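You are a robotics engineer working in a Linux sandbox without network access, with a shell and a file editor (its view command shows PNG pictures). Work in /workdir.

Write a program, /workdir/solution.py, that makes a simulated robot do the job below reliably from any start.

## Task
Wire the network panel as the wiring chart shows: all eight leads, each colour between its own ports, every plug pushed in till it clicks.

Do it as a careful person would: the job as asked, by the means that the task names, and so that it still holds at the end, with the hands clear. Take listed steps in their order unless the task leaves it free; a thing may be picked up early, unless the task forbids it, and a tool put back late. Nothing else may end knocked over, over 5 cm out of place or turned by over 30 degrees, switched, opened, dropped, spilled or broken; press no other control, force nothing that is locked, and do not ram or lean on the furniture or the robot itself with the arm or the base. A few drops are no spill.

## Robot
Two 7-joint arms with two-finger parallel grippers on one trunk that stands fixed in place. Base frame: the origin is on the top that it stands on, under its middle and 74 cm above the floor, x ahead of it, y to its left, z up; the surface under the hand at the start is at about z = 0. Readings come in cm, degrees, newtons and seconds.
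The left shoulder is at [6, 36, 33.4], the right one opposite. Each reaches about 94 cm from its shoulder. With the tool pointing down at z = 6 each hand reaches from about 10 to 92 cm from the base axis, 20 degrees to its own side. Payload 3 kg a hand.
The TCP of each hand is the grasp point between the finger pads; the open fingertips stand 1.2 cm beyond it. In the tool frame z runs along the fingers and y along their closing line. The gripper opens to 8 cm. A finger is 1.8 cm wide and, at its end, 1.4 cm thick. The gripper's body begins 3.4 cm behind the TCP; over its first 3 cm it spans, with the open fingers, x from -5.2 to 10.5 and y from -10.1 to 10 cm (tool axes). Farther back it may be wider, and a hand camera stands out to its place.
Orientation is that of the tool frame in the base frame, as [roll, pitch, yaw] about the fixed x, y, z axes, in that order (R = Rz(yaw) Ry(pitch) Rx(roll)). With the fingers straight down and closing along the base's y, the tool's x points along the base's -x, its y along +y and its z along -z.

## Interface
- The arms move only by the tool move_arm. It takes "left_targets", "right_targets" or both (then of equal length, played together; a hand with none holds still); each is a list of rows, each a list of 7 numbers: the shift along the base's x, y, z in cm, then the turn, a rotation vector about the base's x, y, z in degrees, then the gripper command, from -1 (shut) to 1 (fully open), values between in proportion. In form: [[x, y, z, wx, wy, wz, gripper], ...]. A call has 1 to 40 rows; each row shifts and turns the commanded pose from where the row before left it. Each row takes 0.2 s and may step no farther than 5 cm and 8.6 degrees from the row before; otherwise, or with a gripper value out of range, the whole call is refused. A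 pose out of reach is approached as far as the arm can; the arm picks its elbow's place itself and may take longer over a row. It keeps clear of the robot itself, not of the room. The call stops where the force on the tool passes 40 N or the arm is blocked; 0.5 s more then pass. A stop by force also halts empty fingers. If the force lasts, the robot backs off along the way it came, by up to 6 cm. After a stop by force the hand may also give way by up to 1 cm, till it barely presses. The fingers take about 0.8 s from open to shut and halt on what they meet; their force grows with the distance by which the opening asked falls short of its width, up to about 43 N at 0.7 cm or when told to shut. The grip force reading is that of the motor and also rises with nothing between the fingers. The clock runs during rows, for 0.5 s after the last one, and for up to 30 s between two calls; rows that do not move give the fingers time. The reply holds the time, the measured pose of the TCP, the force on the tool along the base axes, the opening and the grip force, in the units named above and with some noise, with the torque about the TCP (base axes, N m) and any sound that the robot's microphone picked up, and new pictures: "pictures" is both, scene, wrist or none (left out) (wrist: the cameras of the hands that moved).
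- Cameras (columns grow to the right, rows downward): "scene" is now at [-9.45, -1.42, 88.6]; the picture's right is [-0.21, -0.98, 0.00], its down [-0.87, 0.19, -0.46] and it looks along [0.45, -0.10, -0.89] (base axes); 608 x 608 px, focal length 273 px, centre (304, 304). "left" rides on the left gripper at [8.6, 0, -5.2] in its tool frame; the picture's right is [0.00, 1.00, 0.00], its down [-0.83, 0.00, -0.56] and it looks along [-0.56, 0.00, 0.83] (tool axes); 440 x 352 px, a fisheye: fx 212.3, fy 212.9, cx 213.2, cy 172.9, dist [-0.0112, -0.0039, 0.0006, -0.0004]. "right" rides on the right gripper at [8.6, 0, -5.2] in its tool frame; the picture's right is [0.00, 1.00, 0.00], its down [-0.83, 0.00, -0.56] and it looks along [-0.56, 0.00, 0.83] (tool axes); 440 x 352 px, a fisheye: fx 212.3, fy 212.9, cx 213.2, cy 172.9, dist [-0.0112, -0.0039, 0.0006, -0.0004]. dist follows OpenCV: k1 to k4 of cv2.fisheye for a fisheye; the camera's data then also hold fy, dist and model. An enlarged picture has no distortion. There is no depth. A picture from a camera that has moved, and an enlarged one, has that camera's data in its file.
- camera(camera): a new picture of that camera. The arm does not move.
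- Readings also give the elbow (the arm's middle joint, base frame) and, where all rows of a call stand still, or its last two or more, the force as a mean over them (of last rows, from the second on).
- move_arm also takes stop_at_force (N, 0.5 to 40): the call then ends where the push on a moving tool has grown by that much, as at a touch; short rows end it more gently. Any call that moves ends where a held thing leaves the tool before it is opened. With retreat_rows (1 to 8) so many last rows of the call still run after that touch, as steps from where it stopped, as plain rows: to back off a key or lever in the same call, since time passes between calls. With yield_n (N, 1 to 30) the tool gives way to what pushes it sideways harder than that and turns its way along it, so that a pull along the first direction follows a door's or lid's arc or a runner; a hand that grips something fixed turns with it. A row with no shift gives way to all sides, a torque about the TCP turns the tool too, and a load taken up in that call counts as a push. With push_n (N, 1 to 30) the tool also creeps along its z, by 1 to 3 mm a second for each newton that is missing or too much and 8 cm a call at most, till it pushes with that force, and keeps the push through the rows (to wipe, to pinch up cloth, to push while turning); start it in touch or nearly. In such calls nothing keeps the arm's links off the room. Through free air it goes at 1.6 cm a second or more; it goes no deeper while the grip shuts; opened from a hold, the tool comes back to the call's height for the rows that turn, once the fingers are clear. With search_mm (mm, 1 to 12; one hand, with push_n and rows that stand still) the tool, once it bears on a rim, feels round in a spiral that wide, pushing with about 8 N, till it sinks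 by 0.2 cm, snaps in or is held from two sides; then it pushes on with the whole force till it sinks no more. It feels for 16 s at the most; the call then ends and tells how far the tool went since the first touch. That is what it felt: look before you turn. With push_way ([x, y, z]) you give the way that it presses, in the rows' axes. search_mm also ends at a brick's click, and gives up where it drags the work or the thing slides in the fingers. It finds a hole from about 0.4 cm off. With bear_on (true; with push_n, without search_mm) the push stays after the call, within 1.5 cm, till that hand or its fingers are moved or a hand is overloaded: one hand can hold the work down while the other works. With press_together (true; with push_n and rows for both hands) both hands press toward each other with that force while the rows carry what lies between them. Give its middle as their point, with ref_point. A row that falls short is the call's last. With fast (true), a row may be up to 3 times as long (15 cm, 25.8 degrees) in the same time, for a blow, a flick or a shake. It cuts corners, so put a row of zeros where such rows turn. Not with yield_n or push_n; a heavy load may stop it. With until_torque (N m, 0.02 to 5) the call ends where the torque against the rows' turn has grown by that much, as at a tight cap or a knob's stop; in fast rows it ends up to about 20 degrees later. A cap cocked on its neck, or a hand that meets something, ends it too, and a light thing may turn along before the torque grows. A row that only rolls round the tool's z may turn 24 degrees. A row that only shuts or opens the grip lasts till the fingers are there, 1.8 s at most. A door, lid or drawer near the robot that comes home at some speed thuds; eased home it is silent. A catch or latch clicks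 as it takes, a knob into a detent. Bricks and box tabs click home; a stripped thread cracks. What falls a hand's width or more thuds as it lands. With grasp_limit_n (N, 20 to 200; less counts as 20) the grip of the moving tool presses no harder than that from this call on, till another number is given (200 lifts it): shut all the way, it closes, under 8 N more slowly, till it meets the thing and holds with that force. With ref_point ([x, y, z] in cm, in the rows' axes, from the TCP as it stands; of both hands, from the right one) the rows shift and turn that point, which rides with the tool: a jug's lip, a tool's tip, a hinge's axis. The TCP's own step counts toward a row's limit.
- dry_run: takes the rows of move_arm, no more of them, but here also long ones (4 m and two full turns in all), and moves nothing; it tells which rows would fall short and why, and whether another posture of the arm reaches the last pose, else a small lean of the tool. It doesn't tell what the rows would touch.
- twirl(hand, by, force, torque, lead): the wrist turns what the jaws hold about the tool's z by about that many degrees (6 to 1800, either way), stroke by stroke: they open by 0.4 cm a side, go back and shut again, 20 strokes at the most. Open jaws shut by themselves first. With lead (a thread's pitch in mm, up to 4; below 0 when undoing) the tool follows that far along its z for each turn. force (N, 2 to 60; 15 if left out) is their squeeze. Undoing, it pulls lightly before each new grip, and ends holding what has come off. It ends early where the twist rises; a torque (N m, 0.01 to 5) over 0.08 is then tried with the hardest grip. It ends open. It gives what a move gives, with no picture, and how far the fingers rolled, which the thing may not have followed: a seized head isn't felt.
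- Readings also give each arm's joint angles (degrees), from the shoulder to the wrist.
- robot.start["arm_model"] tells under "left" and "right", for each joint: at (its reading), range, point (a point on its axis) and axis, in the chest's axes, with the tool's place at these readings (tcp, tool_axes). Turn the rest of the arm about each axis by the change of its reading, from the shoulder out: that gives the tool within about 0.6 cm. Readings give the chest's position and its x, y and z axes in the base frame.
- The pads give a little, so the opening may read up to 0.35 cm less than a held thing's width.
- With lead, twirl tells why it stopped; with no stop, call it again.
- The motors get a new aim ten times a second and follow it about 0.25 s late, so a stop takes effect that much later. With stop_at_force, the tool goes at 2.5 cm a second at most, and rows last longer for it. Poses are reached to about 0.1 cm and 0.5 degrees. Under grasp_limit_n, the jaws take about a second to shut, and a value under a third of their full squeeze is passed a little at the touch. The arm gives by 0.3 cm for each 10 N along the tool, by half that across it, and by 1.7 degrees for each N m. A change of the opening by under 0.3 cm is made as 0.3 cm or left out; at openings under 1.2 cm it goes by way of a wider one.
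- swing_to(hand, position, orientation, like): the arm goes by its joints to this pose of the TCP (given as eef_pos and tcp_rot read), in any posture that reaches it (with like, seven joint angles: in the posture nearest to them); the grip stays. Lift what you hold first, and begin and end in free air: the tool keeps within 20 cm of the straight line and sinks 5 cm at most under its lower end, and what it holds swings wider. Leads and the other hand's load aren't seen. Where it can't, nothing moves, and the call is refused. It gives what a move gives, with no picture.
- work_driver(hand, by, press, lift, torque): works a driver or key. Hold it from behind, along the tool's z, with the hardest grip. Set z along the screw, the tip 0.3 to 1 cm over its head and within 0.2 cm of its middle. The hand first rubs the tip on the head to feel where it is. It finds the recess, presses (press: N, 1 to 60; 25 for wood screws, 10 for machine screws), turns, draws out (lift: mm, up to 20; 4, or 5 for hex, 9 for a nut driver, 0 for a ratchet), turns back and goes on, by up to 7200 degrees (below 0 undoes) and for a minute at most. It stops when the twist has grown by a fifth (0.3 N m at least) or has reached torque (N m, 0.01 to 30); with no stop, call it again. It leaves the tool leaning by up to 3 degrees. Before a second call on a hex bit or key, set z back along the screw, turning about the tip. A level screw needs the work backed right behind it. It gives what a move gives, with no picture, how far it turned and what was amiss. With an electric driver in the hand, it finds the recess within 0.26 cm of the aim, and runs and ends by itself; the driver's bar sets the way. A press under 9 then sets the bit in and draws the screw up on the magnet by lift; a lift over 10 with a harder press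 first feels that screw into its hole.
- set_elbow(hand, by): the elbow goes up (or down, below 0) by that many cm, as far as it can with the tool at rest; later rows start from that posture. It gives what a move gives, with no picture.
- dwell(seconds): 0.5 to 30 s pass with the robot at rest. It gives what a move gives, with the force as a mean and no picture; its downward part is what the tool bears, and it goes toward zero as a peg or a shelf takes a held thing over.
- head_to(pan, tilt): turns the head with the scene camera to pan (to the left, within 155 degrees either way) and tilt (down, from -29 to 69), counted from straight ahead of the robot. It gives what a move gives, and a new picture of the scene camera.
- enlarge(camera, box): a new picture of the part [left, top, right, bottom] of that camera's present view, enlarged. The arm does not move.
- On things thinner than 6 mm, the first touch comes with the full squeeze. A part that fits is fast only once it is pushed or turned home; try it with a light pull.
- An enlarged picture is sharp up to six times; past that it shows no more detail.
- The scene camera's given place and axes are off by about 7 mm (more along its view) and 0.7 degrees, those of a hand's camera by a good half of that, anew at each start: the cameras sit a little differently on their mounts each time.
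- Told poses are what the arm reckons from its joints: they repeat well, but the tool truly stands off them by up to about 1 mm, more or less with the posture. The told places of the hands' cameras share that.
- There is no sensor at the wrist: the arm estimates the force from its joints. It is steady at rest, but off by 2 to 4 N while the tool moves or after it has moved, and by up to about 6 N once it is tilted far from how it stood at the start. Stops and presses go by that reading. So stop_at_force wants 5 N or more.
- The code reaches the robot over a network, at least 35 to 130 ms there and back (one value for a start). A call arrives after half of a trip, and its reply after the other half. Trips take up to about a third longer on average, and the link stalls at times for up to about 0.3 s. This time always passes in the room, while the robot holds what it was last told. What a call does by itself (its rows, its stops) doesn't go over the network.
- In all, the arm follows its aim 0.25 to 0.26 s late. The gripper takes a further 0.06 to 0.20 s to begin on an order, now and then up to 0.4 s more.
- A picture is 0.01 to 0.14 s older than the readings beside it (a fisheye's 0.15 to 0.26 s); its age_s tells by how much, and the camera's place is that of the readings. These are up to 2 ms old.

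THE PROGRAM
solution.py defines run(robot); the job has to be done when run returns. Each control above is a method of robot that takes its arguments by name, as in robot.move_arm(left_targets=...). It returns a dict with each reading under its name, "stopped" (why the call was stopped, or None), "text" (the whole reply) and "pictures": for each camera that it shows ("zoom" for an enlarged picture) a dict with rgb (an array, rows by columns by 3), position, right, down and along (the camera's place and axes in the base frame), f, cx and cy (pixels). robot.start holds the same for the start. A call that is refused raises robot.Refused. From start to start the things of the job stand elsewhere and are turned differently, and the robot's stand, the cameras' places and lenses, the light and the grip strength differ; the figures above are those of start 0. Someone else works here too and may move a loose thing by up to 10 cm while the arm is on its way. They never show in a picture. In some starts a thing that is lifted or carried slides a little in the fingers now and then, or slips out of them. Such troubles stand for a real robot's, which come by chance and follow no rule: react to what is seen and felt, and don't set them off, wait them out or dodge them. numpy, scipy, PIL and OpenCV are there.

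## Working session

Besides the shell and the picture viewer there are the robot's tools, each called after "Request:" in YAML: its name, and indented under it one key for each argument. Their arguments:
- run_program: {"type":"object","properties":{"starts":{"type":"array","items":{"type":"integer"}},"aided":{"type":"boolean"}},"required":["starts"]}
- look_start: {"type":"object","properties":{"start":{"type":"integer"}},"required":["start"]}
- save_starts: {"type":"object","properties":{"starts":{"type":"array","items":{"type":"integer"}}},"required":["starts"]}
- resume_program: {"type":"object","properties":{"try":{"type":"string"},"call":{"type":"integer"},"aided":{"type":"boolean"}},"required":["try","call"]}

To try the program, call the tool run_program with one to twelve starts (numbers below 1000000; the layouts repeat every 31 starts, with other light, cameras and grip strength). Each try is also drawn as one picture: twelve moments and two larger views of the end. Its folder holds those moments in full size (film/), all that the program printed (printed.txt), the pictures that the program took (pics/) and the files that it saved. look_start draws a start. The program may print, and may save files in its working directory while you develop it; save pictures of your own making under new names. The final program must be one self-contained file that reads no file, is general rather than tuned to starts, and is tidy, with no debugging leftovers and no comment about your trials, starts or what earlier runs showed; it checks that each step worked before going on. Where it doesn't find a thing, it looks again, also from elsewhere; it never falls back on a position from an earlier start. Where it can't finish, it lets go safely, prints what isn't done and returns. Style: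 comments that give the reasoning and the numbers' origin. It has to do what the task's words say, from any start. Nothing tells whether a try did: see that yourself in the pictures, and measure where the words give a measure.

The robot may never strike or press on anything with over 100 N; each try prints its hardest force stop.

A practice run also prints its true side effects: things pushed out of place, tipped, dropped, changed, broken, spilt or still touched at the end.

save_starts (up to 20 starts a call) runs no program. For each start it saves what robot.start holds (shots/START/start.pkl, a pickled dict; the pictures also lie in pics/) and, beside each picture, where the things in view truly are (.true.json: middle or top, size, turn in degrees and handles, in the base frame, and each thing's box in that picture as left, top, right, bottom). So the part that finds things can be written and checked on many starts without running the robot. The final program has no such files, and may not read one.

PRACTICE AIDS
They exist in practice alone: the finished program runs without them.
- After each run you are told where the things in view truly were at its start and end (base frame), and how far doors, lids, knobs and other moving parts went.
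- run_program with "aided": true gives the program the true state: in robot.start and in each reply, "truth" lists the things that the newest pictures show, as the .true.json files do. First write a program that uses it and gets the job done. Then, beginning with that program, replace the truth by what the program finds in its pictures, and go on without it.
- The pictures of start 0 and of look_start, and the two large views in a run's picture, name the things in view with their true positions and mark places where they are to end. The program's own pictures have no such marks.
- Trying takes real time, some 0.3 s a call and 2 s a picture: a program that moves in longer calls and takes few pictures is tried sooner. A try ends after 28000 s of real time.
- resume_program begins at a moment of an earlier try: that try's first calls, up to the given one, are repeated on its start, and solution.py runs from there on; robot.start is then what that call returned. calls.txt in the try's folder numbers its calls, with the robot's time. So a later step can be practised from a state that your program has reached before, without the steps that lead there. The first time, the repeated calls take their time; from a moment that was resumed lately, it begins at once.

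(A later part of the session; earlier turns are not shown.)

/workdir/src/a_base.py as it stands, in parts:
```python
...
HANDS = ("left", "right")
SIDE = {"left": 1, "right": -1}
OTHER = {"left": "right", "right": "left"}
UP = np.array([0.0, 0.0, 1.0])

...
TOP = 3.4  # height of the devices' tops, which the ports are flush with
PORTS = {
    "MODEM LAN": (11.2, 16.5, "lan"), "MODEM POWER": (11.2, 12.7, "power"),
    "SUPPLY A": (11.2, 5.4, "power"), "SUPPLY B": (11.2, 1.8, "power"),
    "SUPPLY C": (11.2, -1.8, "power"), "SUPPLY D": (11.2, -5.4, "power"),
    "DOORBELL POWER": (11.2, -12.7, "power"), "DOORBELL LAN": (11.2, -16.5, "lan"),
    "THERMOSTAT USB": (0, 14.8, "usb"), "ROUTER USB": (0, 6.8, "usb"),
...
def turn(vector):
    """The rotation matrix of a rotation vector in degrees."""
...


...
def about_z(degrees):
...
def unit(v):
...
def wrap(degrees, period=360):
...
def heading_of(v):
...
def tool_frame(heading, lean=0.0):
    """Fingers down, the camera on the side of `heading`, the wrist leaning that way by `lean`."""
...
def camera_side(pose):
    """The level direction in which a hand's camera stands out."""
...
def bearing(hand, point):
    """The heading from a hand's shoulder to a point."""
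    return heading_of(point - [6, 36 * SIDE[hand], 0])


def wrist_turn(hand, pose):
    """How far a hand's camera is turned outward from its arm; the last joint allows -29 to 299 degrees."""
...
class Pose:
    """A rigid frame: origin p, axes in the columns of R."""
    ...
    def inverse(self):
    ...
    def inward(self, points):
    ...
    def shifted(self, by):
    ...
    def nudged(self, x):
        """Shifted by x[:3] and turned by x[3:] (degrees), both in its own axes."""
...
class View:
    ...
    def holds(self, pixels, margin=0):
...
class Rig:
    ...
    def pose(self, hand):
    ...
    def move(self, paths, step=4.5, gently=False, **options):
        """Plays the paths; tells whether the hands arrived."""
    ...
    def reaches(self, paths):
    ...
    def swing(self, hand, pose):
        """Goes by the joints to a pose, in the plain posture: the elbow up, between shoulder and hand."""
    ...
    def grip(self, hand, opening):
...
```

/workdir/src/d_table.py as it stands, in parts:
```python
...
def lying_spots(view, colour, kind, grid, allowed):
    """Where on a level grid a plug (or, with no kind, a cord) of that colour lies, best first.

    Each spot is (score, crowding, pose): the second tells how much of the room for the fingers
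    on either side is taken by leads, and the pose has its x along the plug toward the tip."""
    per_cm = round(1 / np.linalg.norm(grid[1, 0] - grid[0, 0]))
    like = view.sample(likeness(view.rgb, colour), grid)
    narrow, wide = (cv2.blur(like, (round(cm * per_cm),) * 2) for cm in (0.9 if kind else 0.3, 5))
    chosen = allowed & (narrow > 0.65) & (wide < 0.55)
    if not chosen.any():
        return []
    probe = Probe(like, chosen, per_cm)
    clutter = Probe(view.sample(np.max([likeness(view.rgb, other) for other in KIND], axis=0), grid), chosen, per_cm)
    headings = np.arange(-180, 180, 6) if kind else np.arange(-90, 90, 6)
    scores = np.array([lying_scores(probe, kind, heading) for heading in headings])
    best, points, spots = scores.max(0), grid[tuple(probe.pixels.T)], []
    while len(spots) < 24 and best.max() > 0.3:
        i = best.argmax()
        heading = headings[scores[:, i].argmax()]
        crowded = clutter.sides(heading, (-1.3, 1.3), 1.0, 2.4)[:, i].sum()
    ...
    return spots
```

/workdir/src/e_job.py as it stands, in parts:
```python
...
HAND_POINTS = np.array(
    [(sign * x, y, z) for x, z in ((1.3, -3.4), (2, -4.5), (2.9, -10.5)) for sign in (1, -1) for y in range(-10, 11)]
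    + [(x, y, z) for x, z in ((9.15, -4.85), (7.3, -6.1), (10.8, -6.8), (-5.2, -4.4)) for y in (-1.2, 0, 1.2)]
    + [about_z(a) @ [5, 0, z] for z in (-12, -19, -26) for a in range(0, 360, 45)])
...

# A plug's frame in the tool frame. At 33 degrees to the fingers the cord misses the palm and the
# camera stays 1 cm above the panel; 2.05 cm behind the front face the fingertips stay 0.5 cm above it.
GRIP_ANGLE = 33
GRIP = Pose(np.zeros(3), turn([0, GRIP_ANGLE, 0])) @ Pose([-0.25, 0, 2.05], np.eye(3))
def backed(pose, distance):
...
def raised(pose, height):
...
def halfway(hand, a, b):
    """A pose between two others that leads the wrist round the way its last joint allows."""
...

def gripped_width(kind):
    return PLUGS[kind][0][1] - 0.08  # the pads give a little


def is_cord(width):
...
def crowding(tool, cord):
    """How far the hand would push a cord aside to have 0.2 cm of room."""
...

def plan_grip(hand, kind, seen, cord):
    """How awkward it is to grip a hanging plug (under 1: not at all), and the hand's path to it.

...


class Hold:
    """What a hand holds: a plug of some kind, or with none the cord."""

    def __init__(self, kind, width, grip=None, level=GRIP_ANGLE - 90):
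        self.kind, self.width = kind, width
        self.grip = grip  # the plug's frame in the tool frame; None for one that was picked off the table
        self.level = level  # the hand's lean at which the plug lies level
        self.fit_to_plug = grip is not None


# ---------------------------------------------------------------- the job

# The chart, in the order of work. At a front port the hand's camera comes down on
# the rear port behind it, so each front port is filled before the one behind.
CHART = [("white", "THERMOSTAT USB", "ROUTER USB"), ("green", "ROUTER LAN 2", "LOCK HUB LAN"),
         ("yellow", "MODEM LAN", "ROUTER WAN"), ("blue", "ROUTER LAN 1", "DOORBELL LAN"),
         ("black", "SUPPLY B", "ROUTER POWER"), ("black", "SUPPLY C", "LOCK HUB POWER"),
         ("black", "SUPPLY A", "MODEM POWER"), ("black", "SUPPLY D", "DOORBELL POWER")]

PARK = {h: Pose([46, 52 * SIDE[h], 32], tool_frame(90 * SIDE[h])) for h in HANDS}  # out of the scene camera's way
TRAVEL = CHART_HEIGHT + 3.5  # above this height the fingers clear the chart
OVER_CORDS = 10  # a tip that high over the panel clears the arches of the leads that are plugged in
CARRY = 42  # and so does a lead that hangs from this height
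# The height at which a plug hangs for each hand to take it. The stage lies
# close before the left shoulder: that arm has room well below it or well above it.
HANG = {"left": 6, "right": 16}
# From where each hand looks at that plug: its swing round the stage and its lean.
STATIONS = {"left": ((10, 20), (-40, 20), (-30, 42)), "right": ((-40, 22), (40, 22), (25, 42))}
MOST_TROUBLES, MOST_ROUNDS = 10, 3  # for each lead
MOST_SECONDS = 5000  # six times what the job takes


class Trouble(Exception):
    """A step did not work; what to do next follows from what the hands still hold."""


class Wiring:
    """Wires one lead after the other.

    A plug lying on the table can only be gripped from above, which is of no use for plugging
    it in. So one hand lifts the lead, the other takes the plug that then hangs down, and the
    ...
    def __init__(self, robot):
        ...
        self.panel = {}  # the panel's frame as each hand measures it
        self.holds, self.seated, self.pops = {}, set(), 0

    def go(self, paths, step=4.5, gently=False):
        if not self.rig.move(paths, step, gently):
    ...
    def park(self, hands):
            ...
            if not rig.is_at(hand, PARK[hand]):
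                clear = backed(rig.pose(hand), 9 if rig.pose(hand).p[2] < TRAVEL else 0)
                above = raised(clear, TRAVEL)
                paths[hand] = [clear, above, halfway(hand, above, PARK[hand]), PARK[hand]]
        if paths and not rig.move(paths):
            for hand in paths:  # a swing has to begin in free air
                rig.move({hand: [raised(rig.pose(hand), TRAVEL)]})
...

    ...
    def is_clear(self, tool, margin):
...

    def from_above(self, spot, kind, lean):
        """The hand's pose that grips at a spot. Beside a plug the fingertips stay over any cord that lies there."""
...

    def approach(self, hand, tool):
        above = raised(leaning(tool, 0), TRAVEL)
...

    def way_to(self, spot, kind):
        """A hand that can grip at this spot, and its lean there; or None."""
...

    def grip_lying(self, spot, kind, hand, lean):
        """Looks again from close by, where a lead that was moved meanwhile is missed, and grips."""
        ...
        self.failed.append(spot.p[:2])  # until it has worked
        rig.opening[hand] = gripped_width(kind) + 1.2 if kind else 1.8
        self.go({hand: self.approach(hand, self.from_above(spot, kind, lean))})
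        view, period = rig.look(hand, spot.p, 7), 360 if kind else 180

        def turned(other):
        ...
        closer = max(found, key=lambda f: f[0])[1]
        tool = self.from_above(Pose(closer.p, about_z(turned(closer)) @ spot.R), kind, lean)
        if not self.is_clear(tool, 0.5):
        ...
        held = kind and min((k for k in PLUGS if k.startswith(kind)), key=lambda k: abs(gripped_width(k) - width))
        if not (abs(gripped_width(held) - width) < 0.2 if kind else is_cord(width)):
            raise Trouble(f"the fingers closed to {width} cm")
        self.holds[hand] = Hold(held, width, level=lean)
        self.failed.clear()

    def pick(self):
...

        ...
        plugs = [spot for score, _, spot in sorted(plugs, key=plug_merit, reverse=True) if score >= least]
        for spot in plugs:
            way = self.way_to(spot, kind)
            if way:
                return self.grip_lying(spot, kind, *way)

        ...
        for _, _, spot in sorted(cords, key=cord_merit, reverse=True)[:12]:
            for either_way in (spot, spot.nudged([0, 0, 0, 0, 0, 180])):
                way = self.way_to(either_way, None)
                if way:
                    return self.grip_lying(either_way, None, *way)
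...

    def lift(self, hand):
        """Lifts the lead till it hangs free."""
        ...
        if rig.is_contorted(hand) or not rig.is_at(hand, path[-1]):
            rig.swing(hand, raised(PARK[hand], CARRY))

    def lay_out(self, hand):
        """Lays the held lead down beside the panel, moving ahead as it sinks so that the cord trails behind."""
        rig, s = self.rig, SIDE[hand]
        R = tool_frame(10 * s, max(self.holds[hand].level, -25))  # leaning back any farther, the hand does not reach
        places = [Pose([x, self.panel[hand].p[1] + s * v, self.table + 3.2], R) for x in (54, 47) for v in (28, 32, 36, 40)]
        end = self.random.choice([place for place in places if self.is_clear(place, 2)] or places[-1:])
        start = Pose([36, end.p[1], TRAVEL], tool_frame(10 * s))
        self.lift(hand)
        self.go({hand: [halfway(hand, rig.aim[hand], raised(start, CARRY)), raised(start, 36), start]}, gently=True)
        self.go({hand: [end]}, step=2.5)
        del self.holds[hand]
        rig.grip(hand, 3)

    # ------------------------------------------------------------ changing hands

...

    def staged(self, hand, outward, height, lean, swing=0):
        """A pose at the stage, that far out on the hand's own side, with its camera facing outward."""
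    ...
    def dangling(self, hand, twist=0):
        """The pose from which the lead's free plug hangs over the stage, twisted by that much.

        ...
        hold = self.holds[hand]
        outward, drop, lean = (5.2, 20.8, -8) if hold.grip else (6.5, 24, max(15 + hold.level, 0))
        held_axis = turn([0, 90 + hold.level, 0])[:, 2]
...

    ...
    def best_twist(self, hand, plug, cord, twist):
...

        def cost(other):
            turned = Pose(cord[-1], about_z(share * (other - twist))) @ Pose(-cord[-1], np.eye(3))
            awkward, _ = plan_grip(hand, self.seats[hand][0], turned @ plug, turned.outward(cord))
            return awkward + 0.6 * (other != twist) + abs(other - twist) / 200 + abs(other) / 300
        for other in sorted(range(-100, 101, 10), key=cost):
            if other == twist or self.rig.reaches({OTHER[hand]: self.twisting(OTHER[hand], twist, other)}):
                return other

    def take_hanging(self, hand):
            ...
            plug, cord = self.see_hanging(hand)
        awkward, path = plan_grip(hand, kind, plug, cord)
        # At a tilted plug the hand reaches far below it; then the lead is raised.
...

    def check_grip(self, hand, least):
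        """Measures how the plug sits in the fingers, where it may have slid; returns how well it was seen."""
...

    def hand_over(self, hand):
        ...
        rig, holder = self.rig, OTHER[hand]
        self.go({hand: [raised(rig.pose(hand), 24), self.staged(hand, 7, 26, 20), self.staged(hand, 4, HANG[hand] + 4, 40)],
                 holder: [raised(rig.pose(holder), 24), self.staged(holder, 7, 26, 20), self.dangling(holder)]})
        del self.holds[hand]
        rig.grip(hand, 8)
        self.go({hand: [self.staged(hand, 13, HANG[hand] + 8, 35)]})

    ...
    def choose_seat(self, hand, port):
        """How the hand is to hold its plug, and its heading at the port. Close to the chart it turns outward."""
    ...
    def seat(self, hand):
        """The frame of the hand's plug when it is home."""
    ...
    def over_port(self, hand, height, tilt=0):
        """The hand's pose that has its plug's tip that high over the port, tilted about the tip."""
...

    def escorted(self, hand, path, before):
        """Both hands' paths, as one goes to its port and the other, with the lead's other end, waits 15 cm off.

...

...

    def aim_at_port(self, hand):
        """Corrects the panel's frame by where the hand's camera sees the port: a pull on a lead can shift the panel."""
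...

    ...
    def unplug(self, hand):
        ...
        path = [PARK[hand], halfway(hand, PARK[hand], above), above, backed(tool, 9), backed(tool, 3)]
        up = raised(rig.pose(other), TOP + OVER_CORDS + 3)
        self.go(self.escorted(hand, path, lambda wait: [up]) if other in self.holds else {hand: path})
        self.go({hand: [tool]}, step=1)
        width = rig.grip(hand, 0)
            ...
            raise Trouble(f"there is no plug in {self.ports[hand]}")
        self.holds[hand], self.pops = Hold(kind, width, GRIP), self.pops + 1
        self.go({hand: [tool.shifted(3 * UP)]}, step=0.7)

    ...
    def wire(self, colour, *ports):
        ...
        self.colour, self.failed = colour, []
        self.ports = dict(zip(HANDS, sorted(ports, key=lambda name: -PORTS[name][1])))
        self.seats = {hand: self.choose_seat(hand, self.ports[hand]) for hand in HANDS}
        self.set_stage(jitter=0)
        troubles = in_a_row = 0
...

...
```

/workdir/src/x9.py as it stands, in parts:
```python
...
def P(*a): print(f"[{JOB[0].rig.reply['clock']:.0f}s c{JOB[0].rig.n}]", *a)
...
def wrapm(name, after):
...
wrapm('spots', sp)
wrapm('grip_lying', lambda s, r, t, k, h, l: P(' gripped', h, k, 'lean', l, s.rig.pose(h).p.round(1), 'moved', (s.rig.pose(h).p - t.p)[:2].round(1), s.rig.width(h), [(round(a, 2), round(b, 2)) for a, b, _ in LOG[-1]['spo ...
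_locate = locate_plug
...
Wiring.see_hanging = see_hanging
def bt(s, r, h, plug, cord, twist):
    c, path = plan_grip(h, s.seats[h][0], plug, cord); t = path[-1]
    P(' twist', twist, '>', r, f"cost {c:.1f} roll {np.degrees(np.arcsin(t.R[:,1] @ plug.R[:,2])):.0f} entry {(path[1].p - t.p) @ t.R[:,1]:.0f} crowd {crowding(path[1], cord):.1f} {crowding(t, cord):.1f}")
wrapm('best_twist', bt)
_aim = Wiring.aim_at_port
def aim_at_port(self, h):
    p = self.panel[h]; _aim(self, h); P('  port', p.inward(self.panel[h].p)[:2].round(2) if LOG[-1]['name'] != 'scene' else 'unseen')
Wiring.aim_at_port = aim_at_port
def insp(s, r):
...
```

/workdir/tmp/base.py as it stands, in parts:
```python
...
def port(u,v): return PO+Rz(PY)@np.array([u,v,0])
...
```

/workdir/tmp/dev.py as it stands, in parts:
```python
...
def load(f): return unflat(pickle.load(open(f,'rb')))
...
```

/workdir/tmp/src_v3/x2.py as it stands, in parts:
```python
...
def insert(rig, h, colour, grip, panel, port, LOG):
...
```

```bash
cd /workdir && python - <<'E'
p='src/e_job.py'; s=open(p).read()
def rep(a,b):
    global s
    assert s.count(a)==1,(s.count(a),a)
    s=s.replace(a,b)
def between(a,b,new):
    global s
    i=s.index(a); j=s.index(b,i); s=s[:i]+new+s[j:]
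rep('''
# A plug's frame in the tool frame. At 33''','''# The hand as balls (middle, radius), to keep it off the other one: body, wrist, block and camera, fingers.
HAND_BALLS = np.array([(0, y, -7, 3.6) for y in np.arange(-7.5, 8, 2.5)] + [(0, 0, z, 4.6) for z in range(-12, -28, -3)]
                      + [(x, 0, -6.5, 2) for x in (-3.5, 5, 9)] + [(0, y, -1, 2) for y in (-3, 0, 3)])

# A plug's frame in the tool frame. At 33''')
rep('''def gripped_width(kind):''','''def elbow_room(hand, tool):
    """How far the wrist stands out from the shoulder, seen from above. Under 29 cm the elbow cannot fold enough."""
    return np.linalg.norm((backed(tool, 20.7).p - SHOULDER[hand])[:2])


def with_elbow_room(hand, tool):
    """The pose itself or, close to the shoulder, one with the wrist pitched away from there."""
    poses = [Pose(tool.p + [pitch / 12, 0, 0], turn([0, pitch, 0]) @ tool.R) for pitch in range(0, 41, 10)]
    return next((pose for pose in poses if elbow_room(hand, pose) > 34), poses[-1])


def gap_between(tool, other):
    a, b = (pose.outward(HAND_BALLS[:, :3]) for pose in (tool, other))
    return (np.linalg.norm(a[:, None] - b, axis=2) - HAND_BALLS[:, 3] - HAND_BALLS[:, 3, None]).min()


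def gripped_width(kind):''')
between('def plan_grip(','# ---------------------------------------------------------------- the job','''class Hold:
    """What a hand holds: a plug of some kind, or with none just any part of the lead."""

    def __init__(self, kind, width, grip=None, level=GRIP_ANGLE - 90, fit_to_plug=False):
        self.kind, self.width, self.fit_to_plug = kind, width, fit_to_plug
        self.grip = grip  # the plug's frame in the tool frame; None for one that was picked off the table
        self.level = level  # the hand's lean at which the plug lies level


def closing_lines(hand, kind, plug):
    """The lines along which the fingers can close on a hanging plug, each with the kind of hold that results."""
    lines = [unit(np.cross(plug.R[:, 2], about_z(SIDE[hand] * heading)[:, 0])) for heading in (90, 108, 126)]
    if kind == "power":
        return [(kind, line) for line in lines]
    axes = {"usb": plug.R[:, 1]} if kind == "usb" else {"lan": plug.R[:, 1], "lan across": plug.R[:, 0]}
    return [(held, axis if axis @ lines[1] > 0 else -axis) for held, axis in axes.items()]


def plan_grips(hand, kind, seen, cord, holder):
    """Ways to grip a hanging plug, best first: how awkward each is (under 1: not at all), the hand's path and its hold.

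    The block behind the fingers would push the cord, and with it the plug, ahead of it. Rolled by some 16
    degrees and coming in to one side, it passes beside the cord; the pads then right the plug.
    A hold at another angle or across is no use for plugging in, but lets the lead hang anew."""
    z, plans = seen.R[:, 2], []
    pivot = Pose([0, 0, -1.75], np.eye(3))  # the pads' middle; the plug gives way to them by a millimetre or two
    for (held, y), flatter in itertools.product(closing_lines(hand, kind, seen), (0, 15, 30)):
        plug, outward = Pose(seen.p, np.column_stack([np.cross(y, z), y, z])), unit(np.cross(UP, y))
        hold = Hold(held, gripped_width(held), Pose(np.zeros(3), turn([0, flatter, 0])) @ GRIP,
                    GRIP_ANGLE + flatter - 90, fit_to_plug=held == kind and not flatter)
        rolled = []
        for roll in range(-20, 21, 4) if hold.fit_to_plug else (-16, 0, 16):
            tool = plug @ pivot.nudged([-0.1, 0, 0.15, roll, 0, 0]) @ pivot.inverse() @ hold.grip.inverse()
            # Turned, leaning or rolled much farther than this, the arm meets the other one, the chart or the table.
            excess = [abs(wrap(SIDE[hand] * heading_of(outward) - 108)) - 32,
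                      abs(np.degrees(np.arcsin(-tool.R[:, 2] @ outward)) - 42) - 22,
                      abs(np.degrees(np.arcsin(tool.R[2, 1]))) - 25, 8 * (4 - gap_between(tool, holder))]
            cost = (np.maximum(excess, 0) ** 2).sum() / 12 ** 2 + (roll / 28) ** 2 + 0.5 * crowding(tool, cord) ** 2
            cost += 0.1 * abs(outward[0]) + 4 * (not hold.fit_to_plug) + flatter / 30
            for entry in (-2.2, 0, 2.2):
                aside = tool.shifted(entry * y)
                ahead = max(crowding(aside.shifted(short * outward), cord) for short in (0, 1.5, 3))
                rolled.append((cost + 2 * ahead + 0.02 * abs(entry), [aside.shifted(6 * outward), aside, tool], hold))
        plans.append(min(rolled, key=lambda plan: plan[0]))
    return sorted(plans, key=lambda plan: plan[0])


''')
rep('''        self.holds, self.seated, self.pops = {}, set(), 0
''','''        self.holds, self.seated, self.pops = {}, set(), 0
        self.reach_on = dict.fromkeys(HANDS, 0.0)  # how much farther than seen each hand has to go for a hanging plug
''')
rep('''                clear = backed(rig.pose(hand), 9 if rig.pose(hand).p[2] < TRAVEL else 0)
                above = raised(clear, TRAVEL)
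''','''                clear = backed(rig.pose(hand), 9 if rig.pose(hand).p[2] < TRAVEL else 0)
                if min(gap_between(pose, rig.pose(OTHER[hand])) for pose in (clear, raised(clear, TRAVEL))) < 0.5:
                    clear = rig.pose(hand).shifted([0, 14 * SIDE[hand], 1.5])  # out from under the other hand
                above = raised(clear, TRAVEL)
''')
between('    def from_above(','    def approach(','''    def from_above(self, spot, kind, lean, skew):
        """The hand's pose that grips at a spot. Beside a plug the fingertips stay over any cord that lies there."""
        a = np.radians(abs(lean))
        gap = 0.45 if kind and not lean else 0.2
        height = self.table + gap + 1.2 * np.cos(a) + 0.9 * np.sin(a)
        return Pose([*spot.p[:2], height], tool_frame(heading_of(spot.R[:, 0]) + skew, lean))

''')
between('    def way_to(','    def grip_lying(','''    def way_to(self, spot, kind, skews):
        """A hand that can grip at this spot, with its lean and its skew to the lead; or None.

        Upright, a hand reaches neither near its shoulder nor near the chart. Skewed, it keeps
        off the headings that its last joint can't take, and the pads then turn the plug."""
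        if any(np.linalg.norm(spot.p[:2] - place) < 1.5 for place in self.failed):
            return None
        hands = sorted(HANDS, key=lambda h: -SIDE[h] * (spot.p[1] - self.panel[h].p[1]))
        for hand, skew, lean in itertools.product(hands, skews, (0, -25, 25)):
            tool = self.from_above(spot, kind, lean, skew)
            if (-15 < wrist_turn(hand, tool) < 285 and elbow_room(hand, tool) > 32 and self.is_clear(tool, 1.0)
                    and self.rig.reaches({hand: self.approach(hand, tool) + [tool]})):
                return hand, lean, skew
        return None

''')
rep('def grip_lying(self, spot, kind, hand, lean):','def grip_lying(self, spot, kind, hand, lean, skew):')
rep('''gripped_width(kind) + 1.2 if kind else 1.8
        self.go({hand: self.approach(hand, self.from_above(spot, kind, lean))})''','''(gripped_width(kind) + 1.2 if kind else 1.8) + 0.04 * abs(skew)
        self.go({hand: self.approach(hand, self.from_above(spot, kind, lean, skew))})''')
rep('about_z(turned(closer)) @ spot.R), kind, lean)','about_z(turned(closer)) @ spot.R), kind, lean, skew)')
rep('''        if not (abs(gripped_width(held) - width) < 0.2 if kind else is_cord(width)):
            raise Trouble(f"the fingers closed to {width} cm")
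        self.holds[hand] = Hold(held, width, level=lean)
''','''        if kind and abs(gripped_width(held) - width) > 0.2:
            held = None  # a plug that is wedged askew can still be laid down anew
        if not is_cord(width) and not 0.9 < width < 2.1:  # anything between is two cords
            raise Trouble(f"the fingers closed to {width} cm")
        self.holds[hand] = Hold(held, width, level=lean)
''')
rep('''        for spot in plugs:
            way = self.way_to(spot, kind)
''','''        for skews, spot in itertools.product([(0,), (15, -15, 30, -30)], plugs):
            way = self.way_to(spot, kind, skews)
''')
rep('''            for either_way in (spot, spot.nudged([0, 0, 0, 0, 0, 180])):
                way = self.way_to(either_way, None)
''','''            for either_way in (spot, spot.nudged([0, 0, 0, 0, 0, 180])):
                way = self.way_to(either_way, None, (0,))
''')
rep('''            rig.swing(hand, raised(PARK[hand], CARRY))
''','''            upright = Pose(top.p, tool_frame(90 * SIDE[hand], 12))
            rig.swing(hand, upright if 34 < elbow_room(hand, upright) < 68 else raised(PARK[hand], CARRY))
''')
between('    def lay_out(','    # ------------------------------------------------------------ changing hands','''    def lay_out(self, hand):
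        """Lays the held lead down beside the panel, drawn out to its length: a slack cord would stay standing in an arch."""
        rig, s, level = self.rig, SIDE[hand], max(self.holds[hand].level, -40)
        heading = s * self.random.uniform(55, 75)
        start = Pose([40, self.panel[hand].p[1] + 28 * s, self.table], about_z(heading))
        path = [Pose(start.outward([on, 0, height]), tool_frame(heading, share * level))
                for on, height, share in ((0, 36, 0), (0, 31, 0), (14, 21, 0.5), (23, 8, 1), (27, 3.2, 1))]
        self.lift(hand)
        self.go({hand: [halfway(hand, rig.aim[hand], raised(path[0], CARRY))] + path[:2]}, gently=True)
        self.go({hand: path[2:]}, step=2.5)
        del self.holds[hand]
        rig.grip(hand, 3)

''')
rep('''(5.2, 20.8, -8) if hold.grip else''','''(5.2, 20.8, 49 + hold.level) if hold.grip else''')
rep('''            awkward, _ = plan_grip(hand, self.seats[hand][0], turned @ plug, turned.outward(cord))
            return awkward + 0.6''','''            holder = self.dangling(OTHER[hand], other)
            awkward = plan_grips(hand, self.seats[hand][0], turned @ plug, turned.outward(cord), holder)[0][0]
            return awkward + 0.6''')
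rep('''        for other in sorted(range(-100, 101, 10), key=cost):
''','''        if cost(twist) < 1:
            return twist
        for other in sorted({twist, *range(-100, 101, 20)}, key=cost):
''')
between('''        awkward, path = plan_grip(hand, kind, plug, cord)''','    def check_grip(','''        rise, path, hold = self.choose_grip(hand, plug, cord)
        if rise > 0.3:
            self.go({holder: [rig.aim[holder].shifted(rise * UP)] * 8}, step=1, gently=True)
        self.go({hand: path[:1]})
        self.go({hand: path[1:] + path[-1:]}, step=1.7)
        hold.width = rig.grip(hand, 0)
        if abs(hold.width - gripped_width(hold.kind)) > 0.12:
            rig.grip(hand, 8)
            self.go({hand: path[1::-1]}, step=3)
            raise Trouble(f"the fingers closed to {hold.width} cm")
        self.holds[hand] = hold
        self.go(self.pairing(hand, path[-1], rig.aim[holder]))
        if hold.fit_to_plug:
            try:
                self.check_grip(hand, 0.68)
            finally:
                short_by = hold.grip.inward([0, 0, 0])[0] - GRIP.inward([0, 0, 0])[0]
                self.reach_on[hand] = np.clip(self.reach_on[hand] + 0.35 * short_by, -0.15, 0.45)

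    def pairing(self, hand, taking, holding):
        """The paths that bring both hands side by side, from where one has just taken the hanging plug."""
        holder = OTHER[hand]
        low = self.staged(hand, 6, min(taking.p[2] + 6, 24), 30)
        return {hand: [taking.shifted(2 * UP), low, self.staged(hand, 7, 26, 20)],
                holder: [holding.shifted([0, SIDE[holder], -2])] * 2 + [self.staged(holder, 7, 26, 20)]}

    def choose_grip(self, hand, plug, cord):
        """The best grip that the arms can make: how far the lead has to be raised for it, the hand's path and its hold."""
        holder = self.rig.aim[OTHER[hand]]
        for awkward, path, hold in plan_grips(hand, self.seats[hand][0], plug, cord, holder):
            on = (path[-1] @ hold.grip).R[:, 0] * -self.reach_on[hand]
            least = max(HANG[hand] - 3 - path[-1].outward(HAND_POINTS)[:, 2].min(), 0)  # the hand reaches far below a tilted plug
            for rise in least + np.arange(5) if awkward < 14 else ():
                poses, up = [pose.shifted(on + rise * UP) for pose in path], holder.shifted(rise * UP)
                if all(self.is_clear(pose, 0.5) for pose in poses):
                    after = self.pairing(hand, poses[-1], up)
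                    if self.rig.reaches({hand: poses + after[hand], OTHER[hand]: [up] * len(poses) + after[OTHER[hand]]}):
                        return rise, poses, hold
                    break
        raise Trouble("the plug hangs so that it cannot be gripped")

''')
rep('''        self.go({hand: [raised(rig.pose(hand), 24), self.staged(hand, 7, 26, 20), self.staged(hand, 4, HANG[hand] + 4, 40)],
                 holder: [raised(rig.pose(holder), 24), self.staged(holder, 7, 26, 20), self.dangling(holder)]})
        del self.holds[hand]
''','''        rig.move({hand: [raised(rig.pose(hand), 24), self.staged(hand, 7, 26, 20), self.staged(hand, 4, HANG[hand] + 4, 40)],
                  holder: [raised(rig.pose(holder), 24), self.staged(holder, 7, 26, 20), self.dangling(holder)]})
        del self.holds[hand]  # also where an arm got stuck: only an empty one can be swung out of that
''')
between('    def escorted(','    def aim_at_port(','''    def waiting(self, hand):
        """Where a hand waits with its end of the lead, 15 cm from the other's port. The cord's 26 cm let it stay over the arches."""
        panel = self.panel[hand]
        point = self.seat(OTHER[hand]).p + panel.R @ [0, 15 * SIDE[hand], OVER_CORDS + 3]
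        return with_elbow_room(hand, Pose(point, panel.R @ tool_frame(90 * SIDE[hand], 20)))

    def carry_to_port(self, hand):
        hover, wait = self.over_port(hand, 4), self.waiting(OTHER[hand])
        high = with_elbow_room(hand, Pose(hover.p + 13 * UP, tool_frame(90 * SIDE[hand], 20)))
        self.go({hand: [high, self.over_port(hand, OVER_CORDS + 1), hover],
                 OTHER[hand]: [wait.shifted(7 * UP), wait.shifted(2 * UP), wait]})

''')
rep('''        up = raised(rig.pose(other), TOP + OVER_CORDS + 3)
        self.go(self.escorted(hand, path, lambda wait: [up]) if other in self.holds else {hand: path})
''','''        escort = {other: [raised(rig.pose(other), TOP + OVER_CORDS + 3), self.waiting(other)]} if other in self.holds else {}
        self.go({hand: path, **escort})
''')
rep('''Hold(kind, width, GRIP), self.pops + 1''','''Hold(kind, width, GRIP, fit_to_plug=True), self.pops + 1''')
rep('''        self.ports = dict(zip(HANDS, sorted(ports, key=lambda name: -PORTS[name][1])))
        self.seats = {hand: self.choose_seat(hand, self.ports[hand]) for hand in HANDS}
''','''        # Each hand takes the port on its side, unless that lies too close to its shoulder.
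        for order in (-1, 1):
            self.ports = dict(zip(HANDS, sorted(ports, key=lambda name: order * PORTS[name][1])))
            self.seats = {hand: self.choose_seat(hand, self.ports[hand]) for hand in HANDS}
            if all(elbow_room(hand, self.seat(hand) @ GRIP.inverse()) > 30.5 for hand in HANDS if not self.seats[hand][1]):
                break
''')
open(p,'w').write(s)

p='src/a_base.py'; s=open(p).read()
rep('''UP = np.array''','''SHOULDER = {"left": np.array([6, 36, 33.4]), "right": np.array([6, -36, 33.4])}
UP = np.array''')
rep("heading_of(point - [6, 36 * SIDE[hand], 0])","heading_of(point - SHOULDER[hand])")
open(p,'w').write(s)
p='src/d_table.py'; s=open(p).read()
rep("(narrow > 0.65)","(narrow > (0.65 if kind else 0.45))")
open(p,'w').write(s)
p='src/x9.py'; s=open(p).read()
rep("lambda s, r, t, k, h, l: P(' gripped', h, k, 'lean', l,","lambda s, r, t, k, h, l, sk: P(' gripped', h, s.holds[h].kind, 'lean', l, 'skew', sk,")
between("def bt(s, r","_aim = Wiring",'''def bt(s, r, h, plug, cord, twist):
    if r != twist: P(' twist', twist, '>', r, f"cost {plan_grips(h, s.seats[h][0], plug, cord, s.rig.aim[OTHER[h]])[0][0]:.1f}")
wrapm('best_twist', bt)
def cg(s, r, h, plug, cord):
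    rise, path, hold = r; t = path[-1]; c = plan_grips(h, s.seats[h][0], plug, cord, s.rig.aim[OTHER[h]])[0][0]
    P(' plan', f"c{c:.1f} hd{heading_of(camera_side(t)):.0f} roll{np.degrees(np.arcsin(t.R[:,1] @ plug.R[:,2])):.0f} gap{gap_between(t, s.rig.aim[OTHER[h]].shifted(rise * UP)):.0f}", f"rise{rise:.0f}" * (rise > .5), '' if hold.fit_to_plug else f"UNFIT {hold.kind} {hold.level}")
wrapm('choose_grip', cg)
''')
open(p,'w').write(s)
E
sed -i 's/f"rise{rise:.0f}" \* (rise > .5)/f"rise{rise:.0f}" * int(rise > .5)/' src/x9.py; ./mk; cat > tmp/t33.py <<'E'
import sys,time; sys.path.insert(0,'/workdir/tmp')
from dev import *
np.set_printoptions(suppress=True,precision=1,linewidth=200)
for run in sys.argv[1:]:
    D=load(f'/workdir/runs/{run}/log.pkl'); L=D['log']; st=D['state']
    W=Wiring.__new__(Wiring); W.__dict__.update(st); W.seated=set(); W.set_stage=None
    for e in L:
        if 'cord' in e:
            h=e['name']; o=OTHER[h]; W.holds={o:Hold('lan',1.4,GRIP)}; W.stage=e['point']-(HANG[h]+5)*UP
            t=time.time(); R=plan_grips(h,e['want'],e['plug'],e['cord'],W.dangling(o)); t=time.time()-t
            print(run[-2:],e['n'],h[0],e['want'],np.degrees(e['plug'].R[:2,2]),[f"{c:.1f} hd{heading_of(camera_side(p[-1])):.0f} gap{gap_between(p[-1],W.dangling(o)):.0f} {k.kind[-3:]}{k.level+57}" for c,p,k in R[:3]],f"{t:.3f}")
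E
python tmp/t33.py 023_start62 023_start66
```

```text
62 46 r usb [-1.2  1.7] ['0.3 hd-96 gap9 usb0', '4.5 hd-97 gap11 usb15', '5.0 hd-97 gap13 usb30'] 0.005
62 66 l usb [ -5.3 -17.2] ['0.1 hd83 gap12 usb0', '4.5 hd83 gap14 usb15', '6.9 hd88 gap16 usb30'] 0.005
62 83 r usb [ 6.5 26.5] ['0.0 hd-106 gap13 usb0', '5.5 hd-98 gap15 usb15', '7.7 hd-98 gap16 usb30'] 0.005
62 126 l lan [-0.8 -4.8] ['0.6 hd96 gap9 lan0', '4.5 hd95 gap11 lan15', '5.1 hd95 gap13 lan30'] 0.007
62 143 r lan [ 0.2 11.8] ['0.3 hd-84 gap11 lan0', '4.5 hd-83 gap12 lan15', '5.8 hd-83 gap14 lan30'] 0.007
62 275 l lan [-25.3 -17.6] ['4.9 hd114 gap11 oss15', '5.5 hd112 gap9 oss0', '5.6 hd114 gap13 oss30'] 0.007
62 284 l lan [-10.4 -27.5] ['1.7 hd61 gap11 lan0', '5.2 hd148 gap8 oss15', '5.8 hd148 gap6 oss0'] 0.007
62 293 l lan [ -6.2 -29.6] ['0.2 hd71 gap11 lan0', '6.0 hd62 gap13 lan15', '7.1 hd158 gap7 oss15'] 0.007
62 346 l lan [-25.  -19.3] ['4.9 hd115 gap9 oss15', '5.5 hd113 gap7 oss0', '5.7 hd115 gap11 oss30'] 0.007
62 355 l lan [ -9.7 -29.1] ['1.6 hd61 gap10 lan0', '5.3 hd147 gap6 oss15', '5.9 hd147 gap5 oss0'] 0.007
62 364 l lan [ -3.6 -29.8] ['0.1 hd73 gap10 lan0', '5.9 hd65 gap12 lan15', '7.4 hd159 gap6 oss15'] 0.007
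62 384 r lan [-1.9 26.1] ['4.0 hd-78 gap11 oss0', '5.0 hd-167 gap5 lan0', '5.3 hd-78 gap13 oss15'] 0.007
62 393 r lan [-9. 23.] ['0.6 hd-149 gap6 lan0', '5.1 hd-149 gap7 lan15', '5.7 hd-61 gap11 oss0'] 0.008
62 459 r lan [-11.   26.3] ['0.1 hd-136 gap8 lan0', '4.6 hd-135 gap9 lan15', '5.8 hd-135 gap11 lan30'] 0.007
62 476 l lan [-17.8 -17.8] ['4.6 hd128 gap9 oss15', '5.1 hd128 gap7 oss0', '5.1 hd128 gap11 oss30'] 0.008
62 485 l lan [ -7.8 -25.5] ['0.3 hd70 gap11 lan0', '5.7 hd78 gap13 lan15', '7.3 hd160 gap7 oss15'] 0.007
62 551 l lan [-20.1  15.4] ['5.2 hd128 gap7 lan30', '5.5 hd135 gap4 lan15', '5.6 hd137 gap2 lan0'] 0.007
62 560 l lan [-19.1 -17. ] ['4.6 hd118 gap6 oss15', '5.2 hd118 gap5 oss0', '5.2 hd118 gap8 oss30'] 0.007
62 569 l lan [-25.4   1.7] ['5.0 hd68 gap8 oss15', '5.6 hd68 gap6 oss0', '5.8 hd68 gap9 oss30'] 0.007
62 591 l lan [-19.4  16. ] ['5.2 hd126 gap7 lan30', '5.6 hd135 gap2 lan0', '5.7 hd133 gap5 lan15'] 0.007
62 600 l lan [-18.  -18.6] ['4.6 hd122 gap7 oss15', '5.2 hd122 gap5 oss0', '5.3 hd122 gap8 oss30'] 0.007
62 609 l lan [-25.    2.5] ['4.9 hd69 gap8 oss15', '5.6 hd69 gap6 oss0', '5.7 hd69 gap9 oss30'] 0.007
62 641 l lan [-23.4  25.2] ['7.9 hd122 gap2 oss30', '12.5 hd132 gap-0 oss15', '18.5 hd27 gap4 lan0'] 0.007
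62 650 l lan [-35.5   0.4] ['3.0 hd70 gap5 lan0', '5.8 hd73 gap7 lan15', '6.4 hd73 gap9 lan30'] 0.007
62 667 r lan [ 15.1 -11.8] ['4.6 hd-136 gap8 oss15', '5.1 hd-136 gap10 oss30', '5.2 hd-136 gap4 oss0'] 0.007
62 676 r lan [ 11.3 -14.8] ['4.8 hd-146 gap7 oss15', '5.3 hd-146 gap9 oss30', '6.2 hd-147 gap4 oss0'] 0.007
62 685 r lan [  9.7 -16.6] ['5.3 hd-58 gap2 lan0', '5.9 hd-60 gap5 lan15', '5.9 hd-65 gap8 lan30'] 0.007
62 699 r lan [ 16.6 -12.6] ['4.6 hd-135 gap8 oss15', '5.0 hd-135 gap5 oss0', '5.1 hd-135 gap10 oss30'] 0.007
62 708 r lan [ 10.  -15.6] ['5.5 hd-151 gap6 oss15', '6.0 hd-151 gap9 oss30', '6.1 hd-54 gap2 lan0'] 0.007
62 717 r lan [ 10.3 -15.8] ['5.5 hd-151 gap7 oss15', '6.0 hd-151 gap9 oss30', '6.7 hd-55 gap5 lan15'] 0.007
62 731 r lan [ 16.5 -12.2] ['4.6 hd-137 gap8 oss15', '5.0 hd-137 gap4 oss0', '5.1 hd-137 gap10 oss30'] 0.007
62 740 r lan [ 10.6 -16.2] ['5.0 hd-148 gap6 oss15', '5.5 hd-148 gap9 oss30', '6.7 hd-148 gap4 oss0'] 0.007
62 749 r lan [  9.2 -16.1] ['4.9 hd-59 gap2 lan0', '5.8 hd-60 gap6 lan15', '5.8 hd-66 gap8 lan30'] 0.007
62 795 r lan [-0.6  3.3] ['0.5 hd-87 gap9 lan0', '4.5 hd-87 gap11 lan15', '5.0 hd-87 gap13 lan30'] 0.007
62 812 l lan [  0.6 -20.5] ['0.2 hd72 gap12 lan0', '4.8 hd72 gap13 lan15', '6.7 hd159 gap7 oss0'] 0.007
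62 855 l lan [ 0.3 -3.6] ['0.5 hd94 gap9 lan0', '4.5 hd95 gap11 lan15', '5.1 hd95 gap13 lan30'] 0.007
62 872 r lan [-3.1  9.1] ['0.4 hd-78 gap10 lan0', '4.5 hd-80 gap12 lan15', '5.5 hd-80 gap13 lan30'] 0.007
66 45 r usb [-0.9  1.6] ['0.4 hd-93 gap10 usb0', '4.5 hd-93 gap12 usb15', '5.0 hd-93 gap14 usb30'] 0.005
66 62 l usb [-4.5 -7.2] ['0.4 hd77 gap10 usb0', '4.5 hd79 gap12 usb15', '5.4 hd79 gap14 usb30'] 0.004
66 105 l lan [ 0.2 -2.1] ['0.5 hd92 gap9 lan0', '4.5 hd93 gap11 lan15', '5.0 hd93 gap13 lan30'] 0.007
66 122 r lan [-2.6  9.6] ['0.4 hd-82 gap10 lan0', '4.5 hd-83 gap12 lan15', '5.6 hd-83 gap14 lan30'] 0.007
66 163 r lan [-1.9  2.2] ['0.4 hd-92 gap10 lan0', '4.5 hd-92 gap12 lan15', '5.0 hd-92 gap13 lan30'] 0.007
66 180 l lan [-3.1 -6.4] ['0.4 hd80 gap11 lan0', '4.5 hd81 gap12 lan15', '5.3 hd81 gap14 lan30'] 0.007
66 200 l lan [-3.4 -6.8] ['0.5 hd78 gap10 lan0', '4.5 hd80 gap12 lan15', '5.3 hd80 gap14 lan30'] 0.007
66 244 l lan [-1.8 -3.1] ['0.5 hd91 gap9 lan0', '4.5 hd92 gap11 lan15', '5.0 hd92 gap12 lan30'] 0.007
66 261 r lan [-3.3 16.8] ['0.1 hd-82 gap11 lan0', '4.5 hd-82 gap13 lan15', '6.8 hd-77 gap15 lan30'] 0.007
66 302 r power [-3.6  0.9] ['0.4 hd-90 gap10 wer0', '0.4 hd-108 gap9 wer0', '0.4 hd-126 gap8 wer0'] 0.013
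66 319 l power [-4.1 -7.1] ['0.3 hd126 gap9 wer0', '0.3 hd107 gap10 wer0', '0.3 hd88 gap11 wer0'] 0.013
66 340 l power [-3.8 -7.5] ['0.3 hd125 gap9 wer0', '0.3 hd107 gap10 wer0', '0.3 hd88 gap11 wer0'] 0.013
66 361 l power [-4.2 -9.5] ['0.2 hd125 gap9 wer0', '0.3 hd106 gap10 wer0', '0.3 hd88 gap11 wer0'] 0.013
66 405 r power [-3.2  0.4] ['0.4 hd-126 gap8 wer0', '0.4 hd-108 gap9 wer0', '0.4 hd-90 gap10 wer0'] 0.013
66 422 l power [-8.2 -5.4] ['0.2 hd108 gap9 wer0', '0.2 hd89 gap10 wer0', '0.2 hd126 gap8 wer0'] 0.013
66 442 l power [-8.1 -5.8] ['0.2 hd89 gap10 wer0', '0.2 hd108 gap9 wer0', '0.2 hd126 gap7 wer0'] 0.013
66 462 l power [-8.1 -5.7] ['0.2 hd108 gap9 wer0', '0.2 hd89 gap10 wer0', '0.3 hd126 gap7 wer0'] 0.013
66 505 l power [-0.6 -0.5] ['0.5 hd126 gap8 wer0', '0.5 hd108 gap9 wer0', '0.6 hd90 gap9 wer0'] 0.013
66 522 r power [-7.8  6.2] ['0.2 hd-89 gap10 wer0', '0.2 hd-126 gap7 wer0', '0.3 hd-107 gap9 wer0'] 0.013
66 564 l power [-1.  -1.3] ['0.5 hd126 gap7 wer0', '0.5 hd108 gap8 wer0', '0.6 hd90 gap9 wer0'] 0.014
66 583 r power [-11.9  12.5] ['0.1 hd-88 gap11 wer0', '0.1 hd-107 gap9 wer0', '0.1 hd-126 gap8 wer0'] 0.013
```

```bash
cd /workdir && python - <<'E'
p='src/e_job.py'; s=open(p).read()
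def rep(a,b):
    global s
    assert s.count(a)==1,(s.count(a),a)
    s=s.replace(a,b)
def between(a,b,new):
    global s
    i=s.index(a); j=s.index(b,i); s=s[:i]+new+s[j:]
rep("cost += 0.1 * abs(outward[0])","cost += 0.25 * abs(outward[0])")
between('''        heading = s * self.random.uniform(55, 75)''','''        self.lift(hand)
        self.go({hand: [halfway(hand, rig.aim[hand], raised(path[0]''','''        start = np.array([40, self.panel[hand].p[1] + 27 * s, self.table])
        for heading in s * np.linspace(self.random.uniform(42, 58), 75, 4):  # outward as far as the chart demands
            path = [Pose(start + about_z(heading) @ [on, 0, height], tool_frame(heading, share * level))
                    for on, height, share in ((0, 36, 0), (0, 31, 0), (14, 21, 0.5), (23, 8, 1), (27, 3.2, 1))]
            if all(self.is_clear(pose, 2) for pose in path):
                break
''')
between('''        if hold.fit_to_plug:
            try:''','    def pairing(','''        if not hold.fit_to_plug:
            raise Trouble("the plug could only be gripped askew")
        try:
            self.check_grip(hand, 0.68)
        finally:
            short_by = hold.grip.inward([0, 0, 0])[0] - GRIP.inward([0, 0, 0])[0]
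            self.reach_on[hand] = np.clip(self.reach_on[hand] + 0.35 * short_by, -0.15, 0.45)

''')
open(p,'w').write(s)
E
cat > src/x5.py <<'E'
CHART = CHART[:6]
MOST_SECONDS = 900
E
./mk src/x5.py
```

```text
(no output)
```

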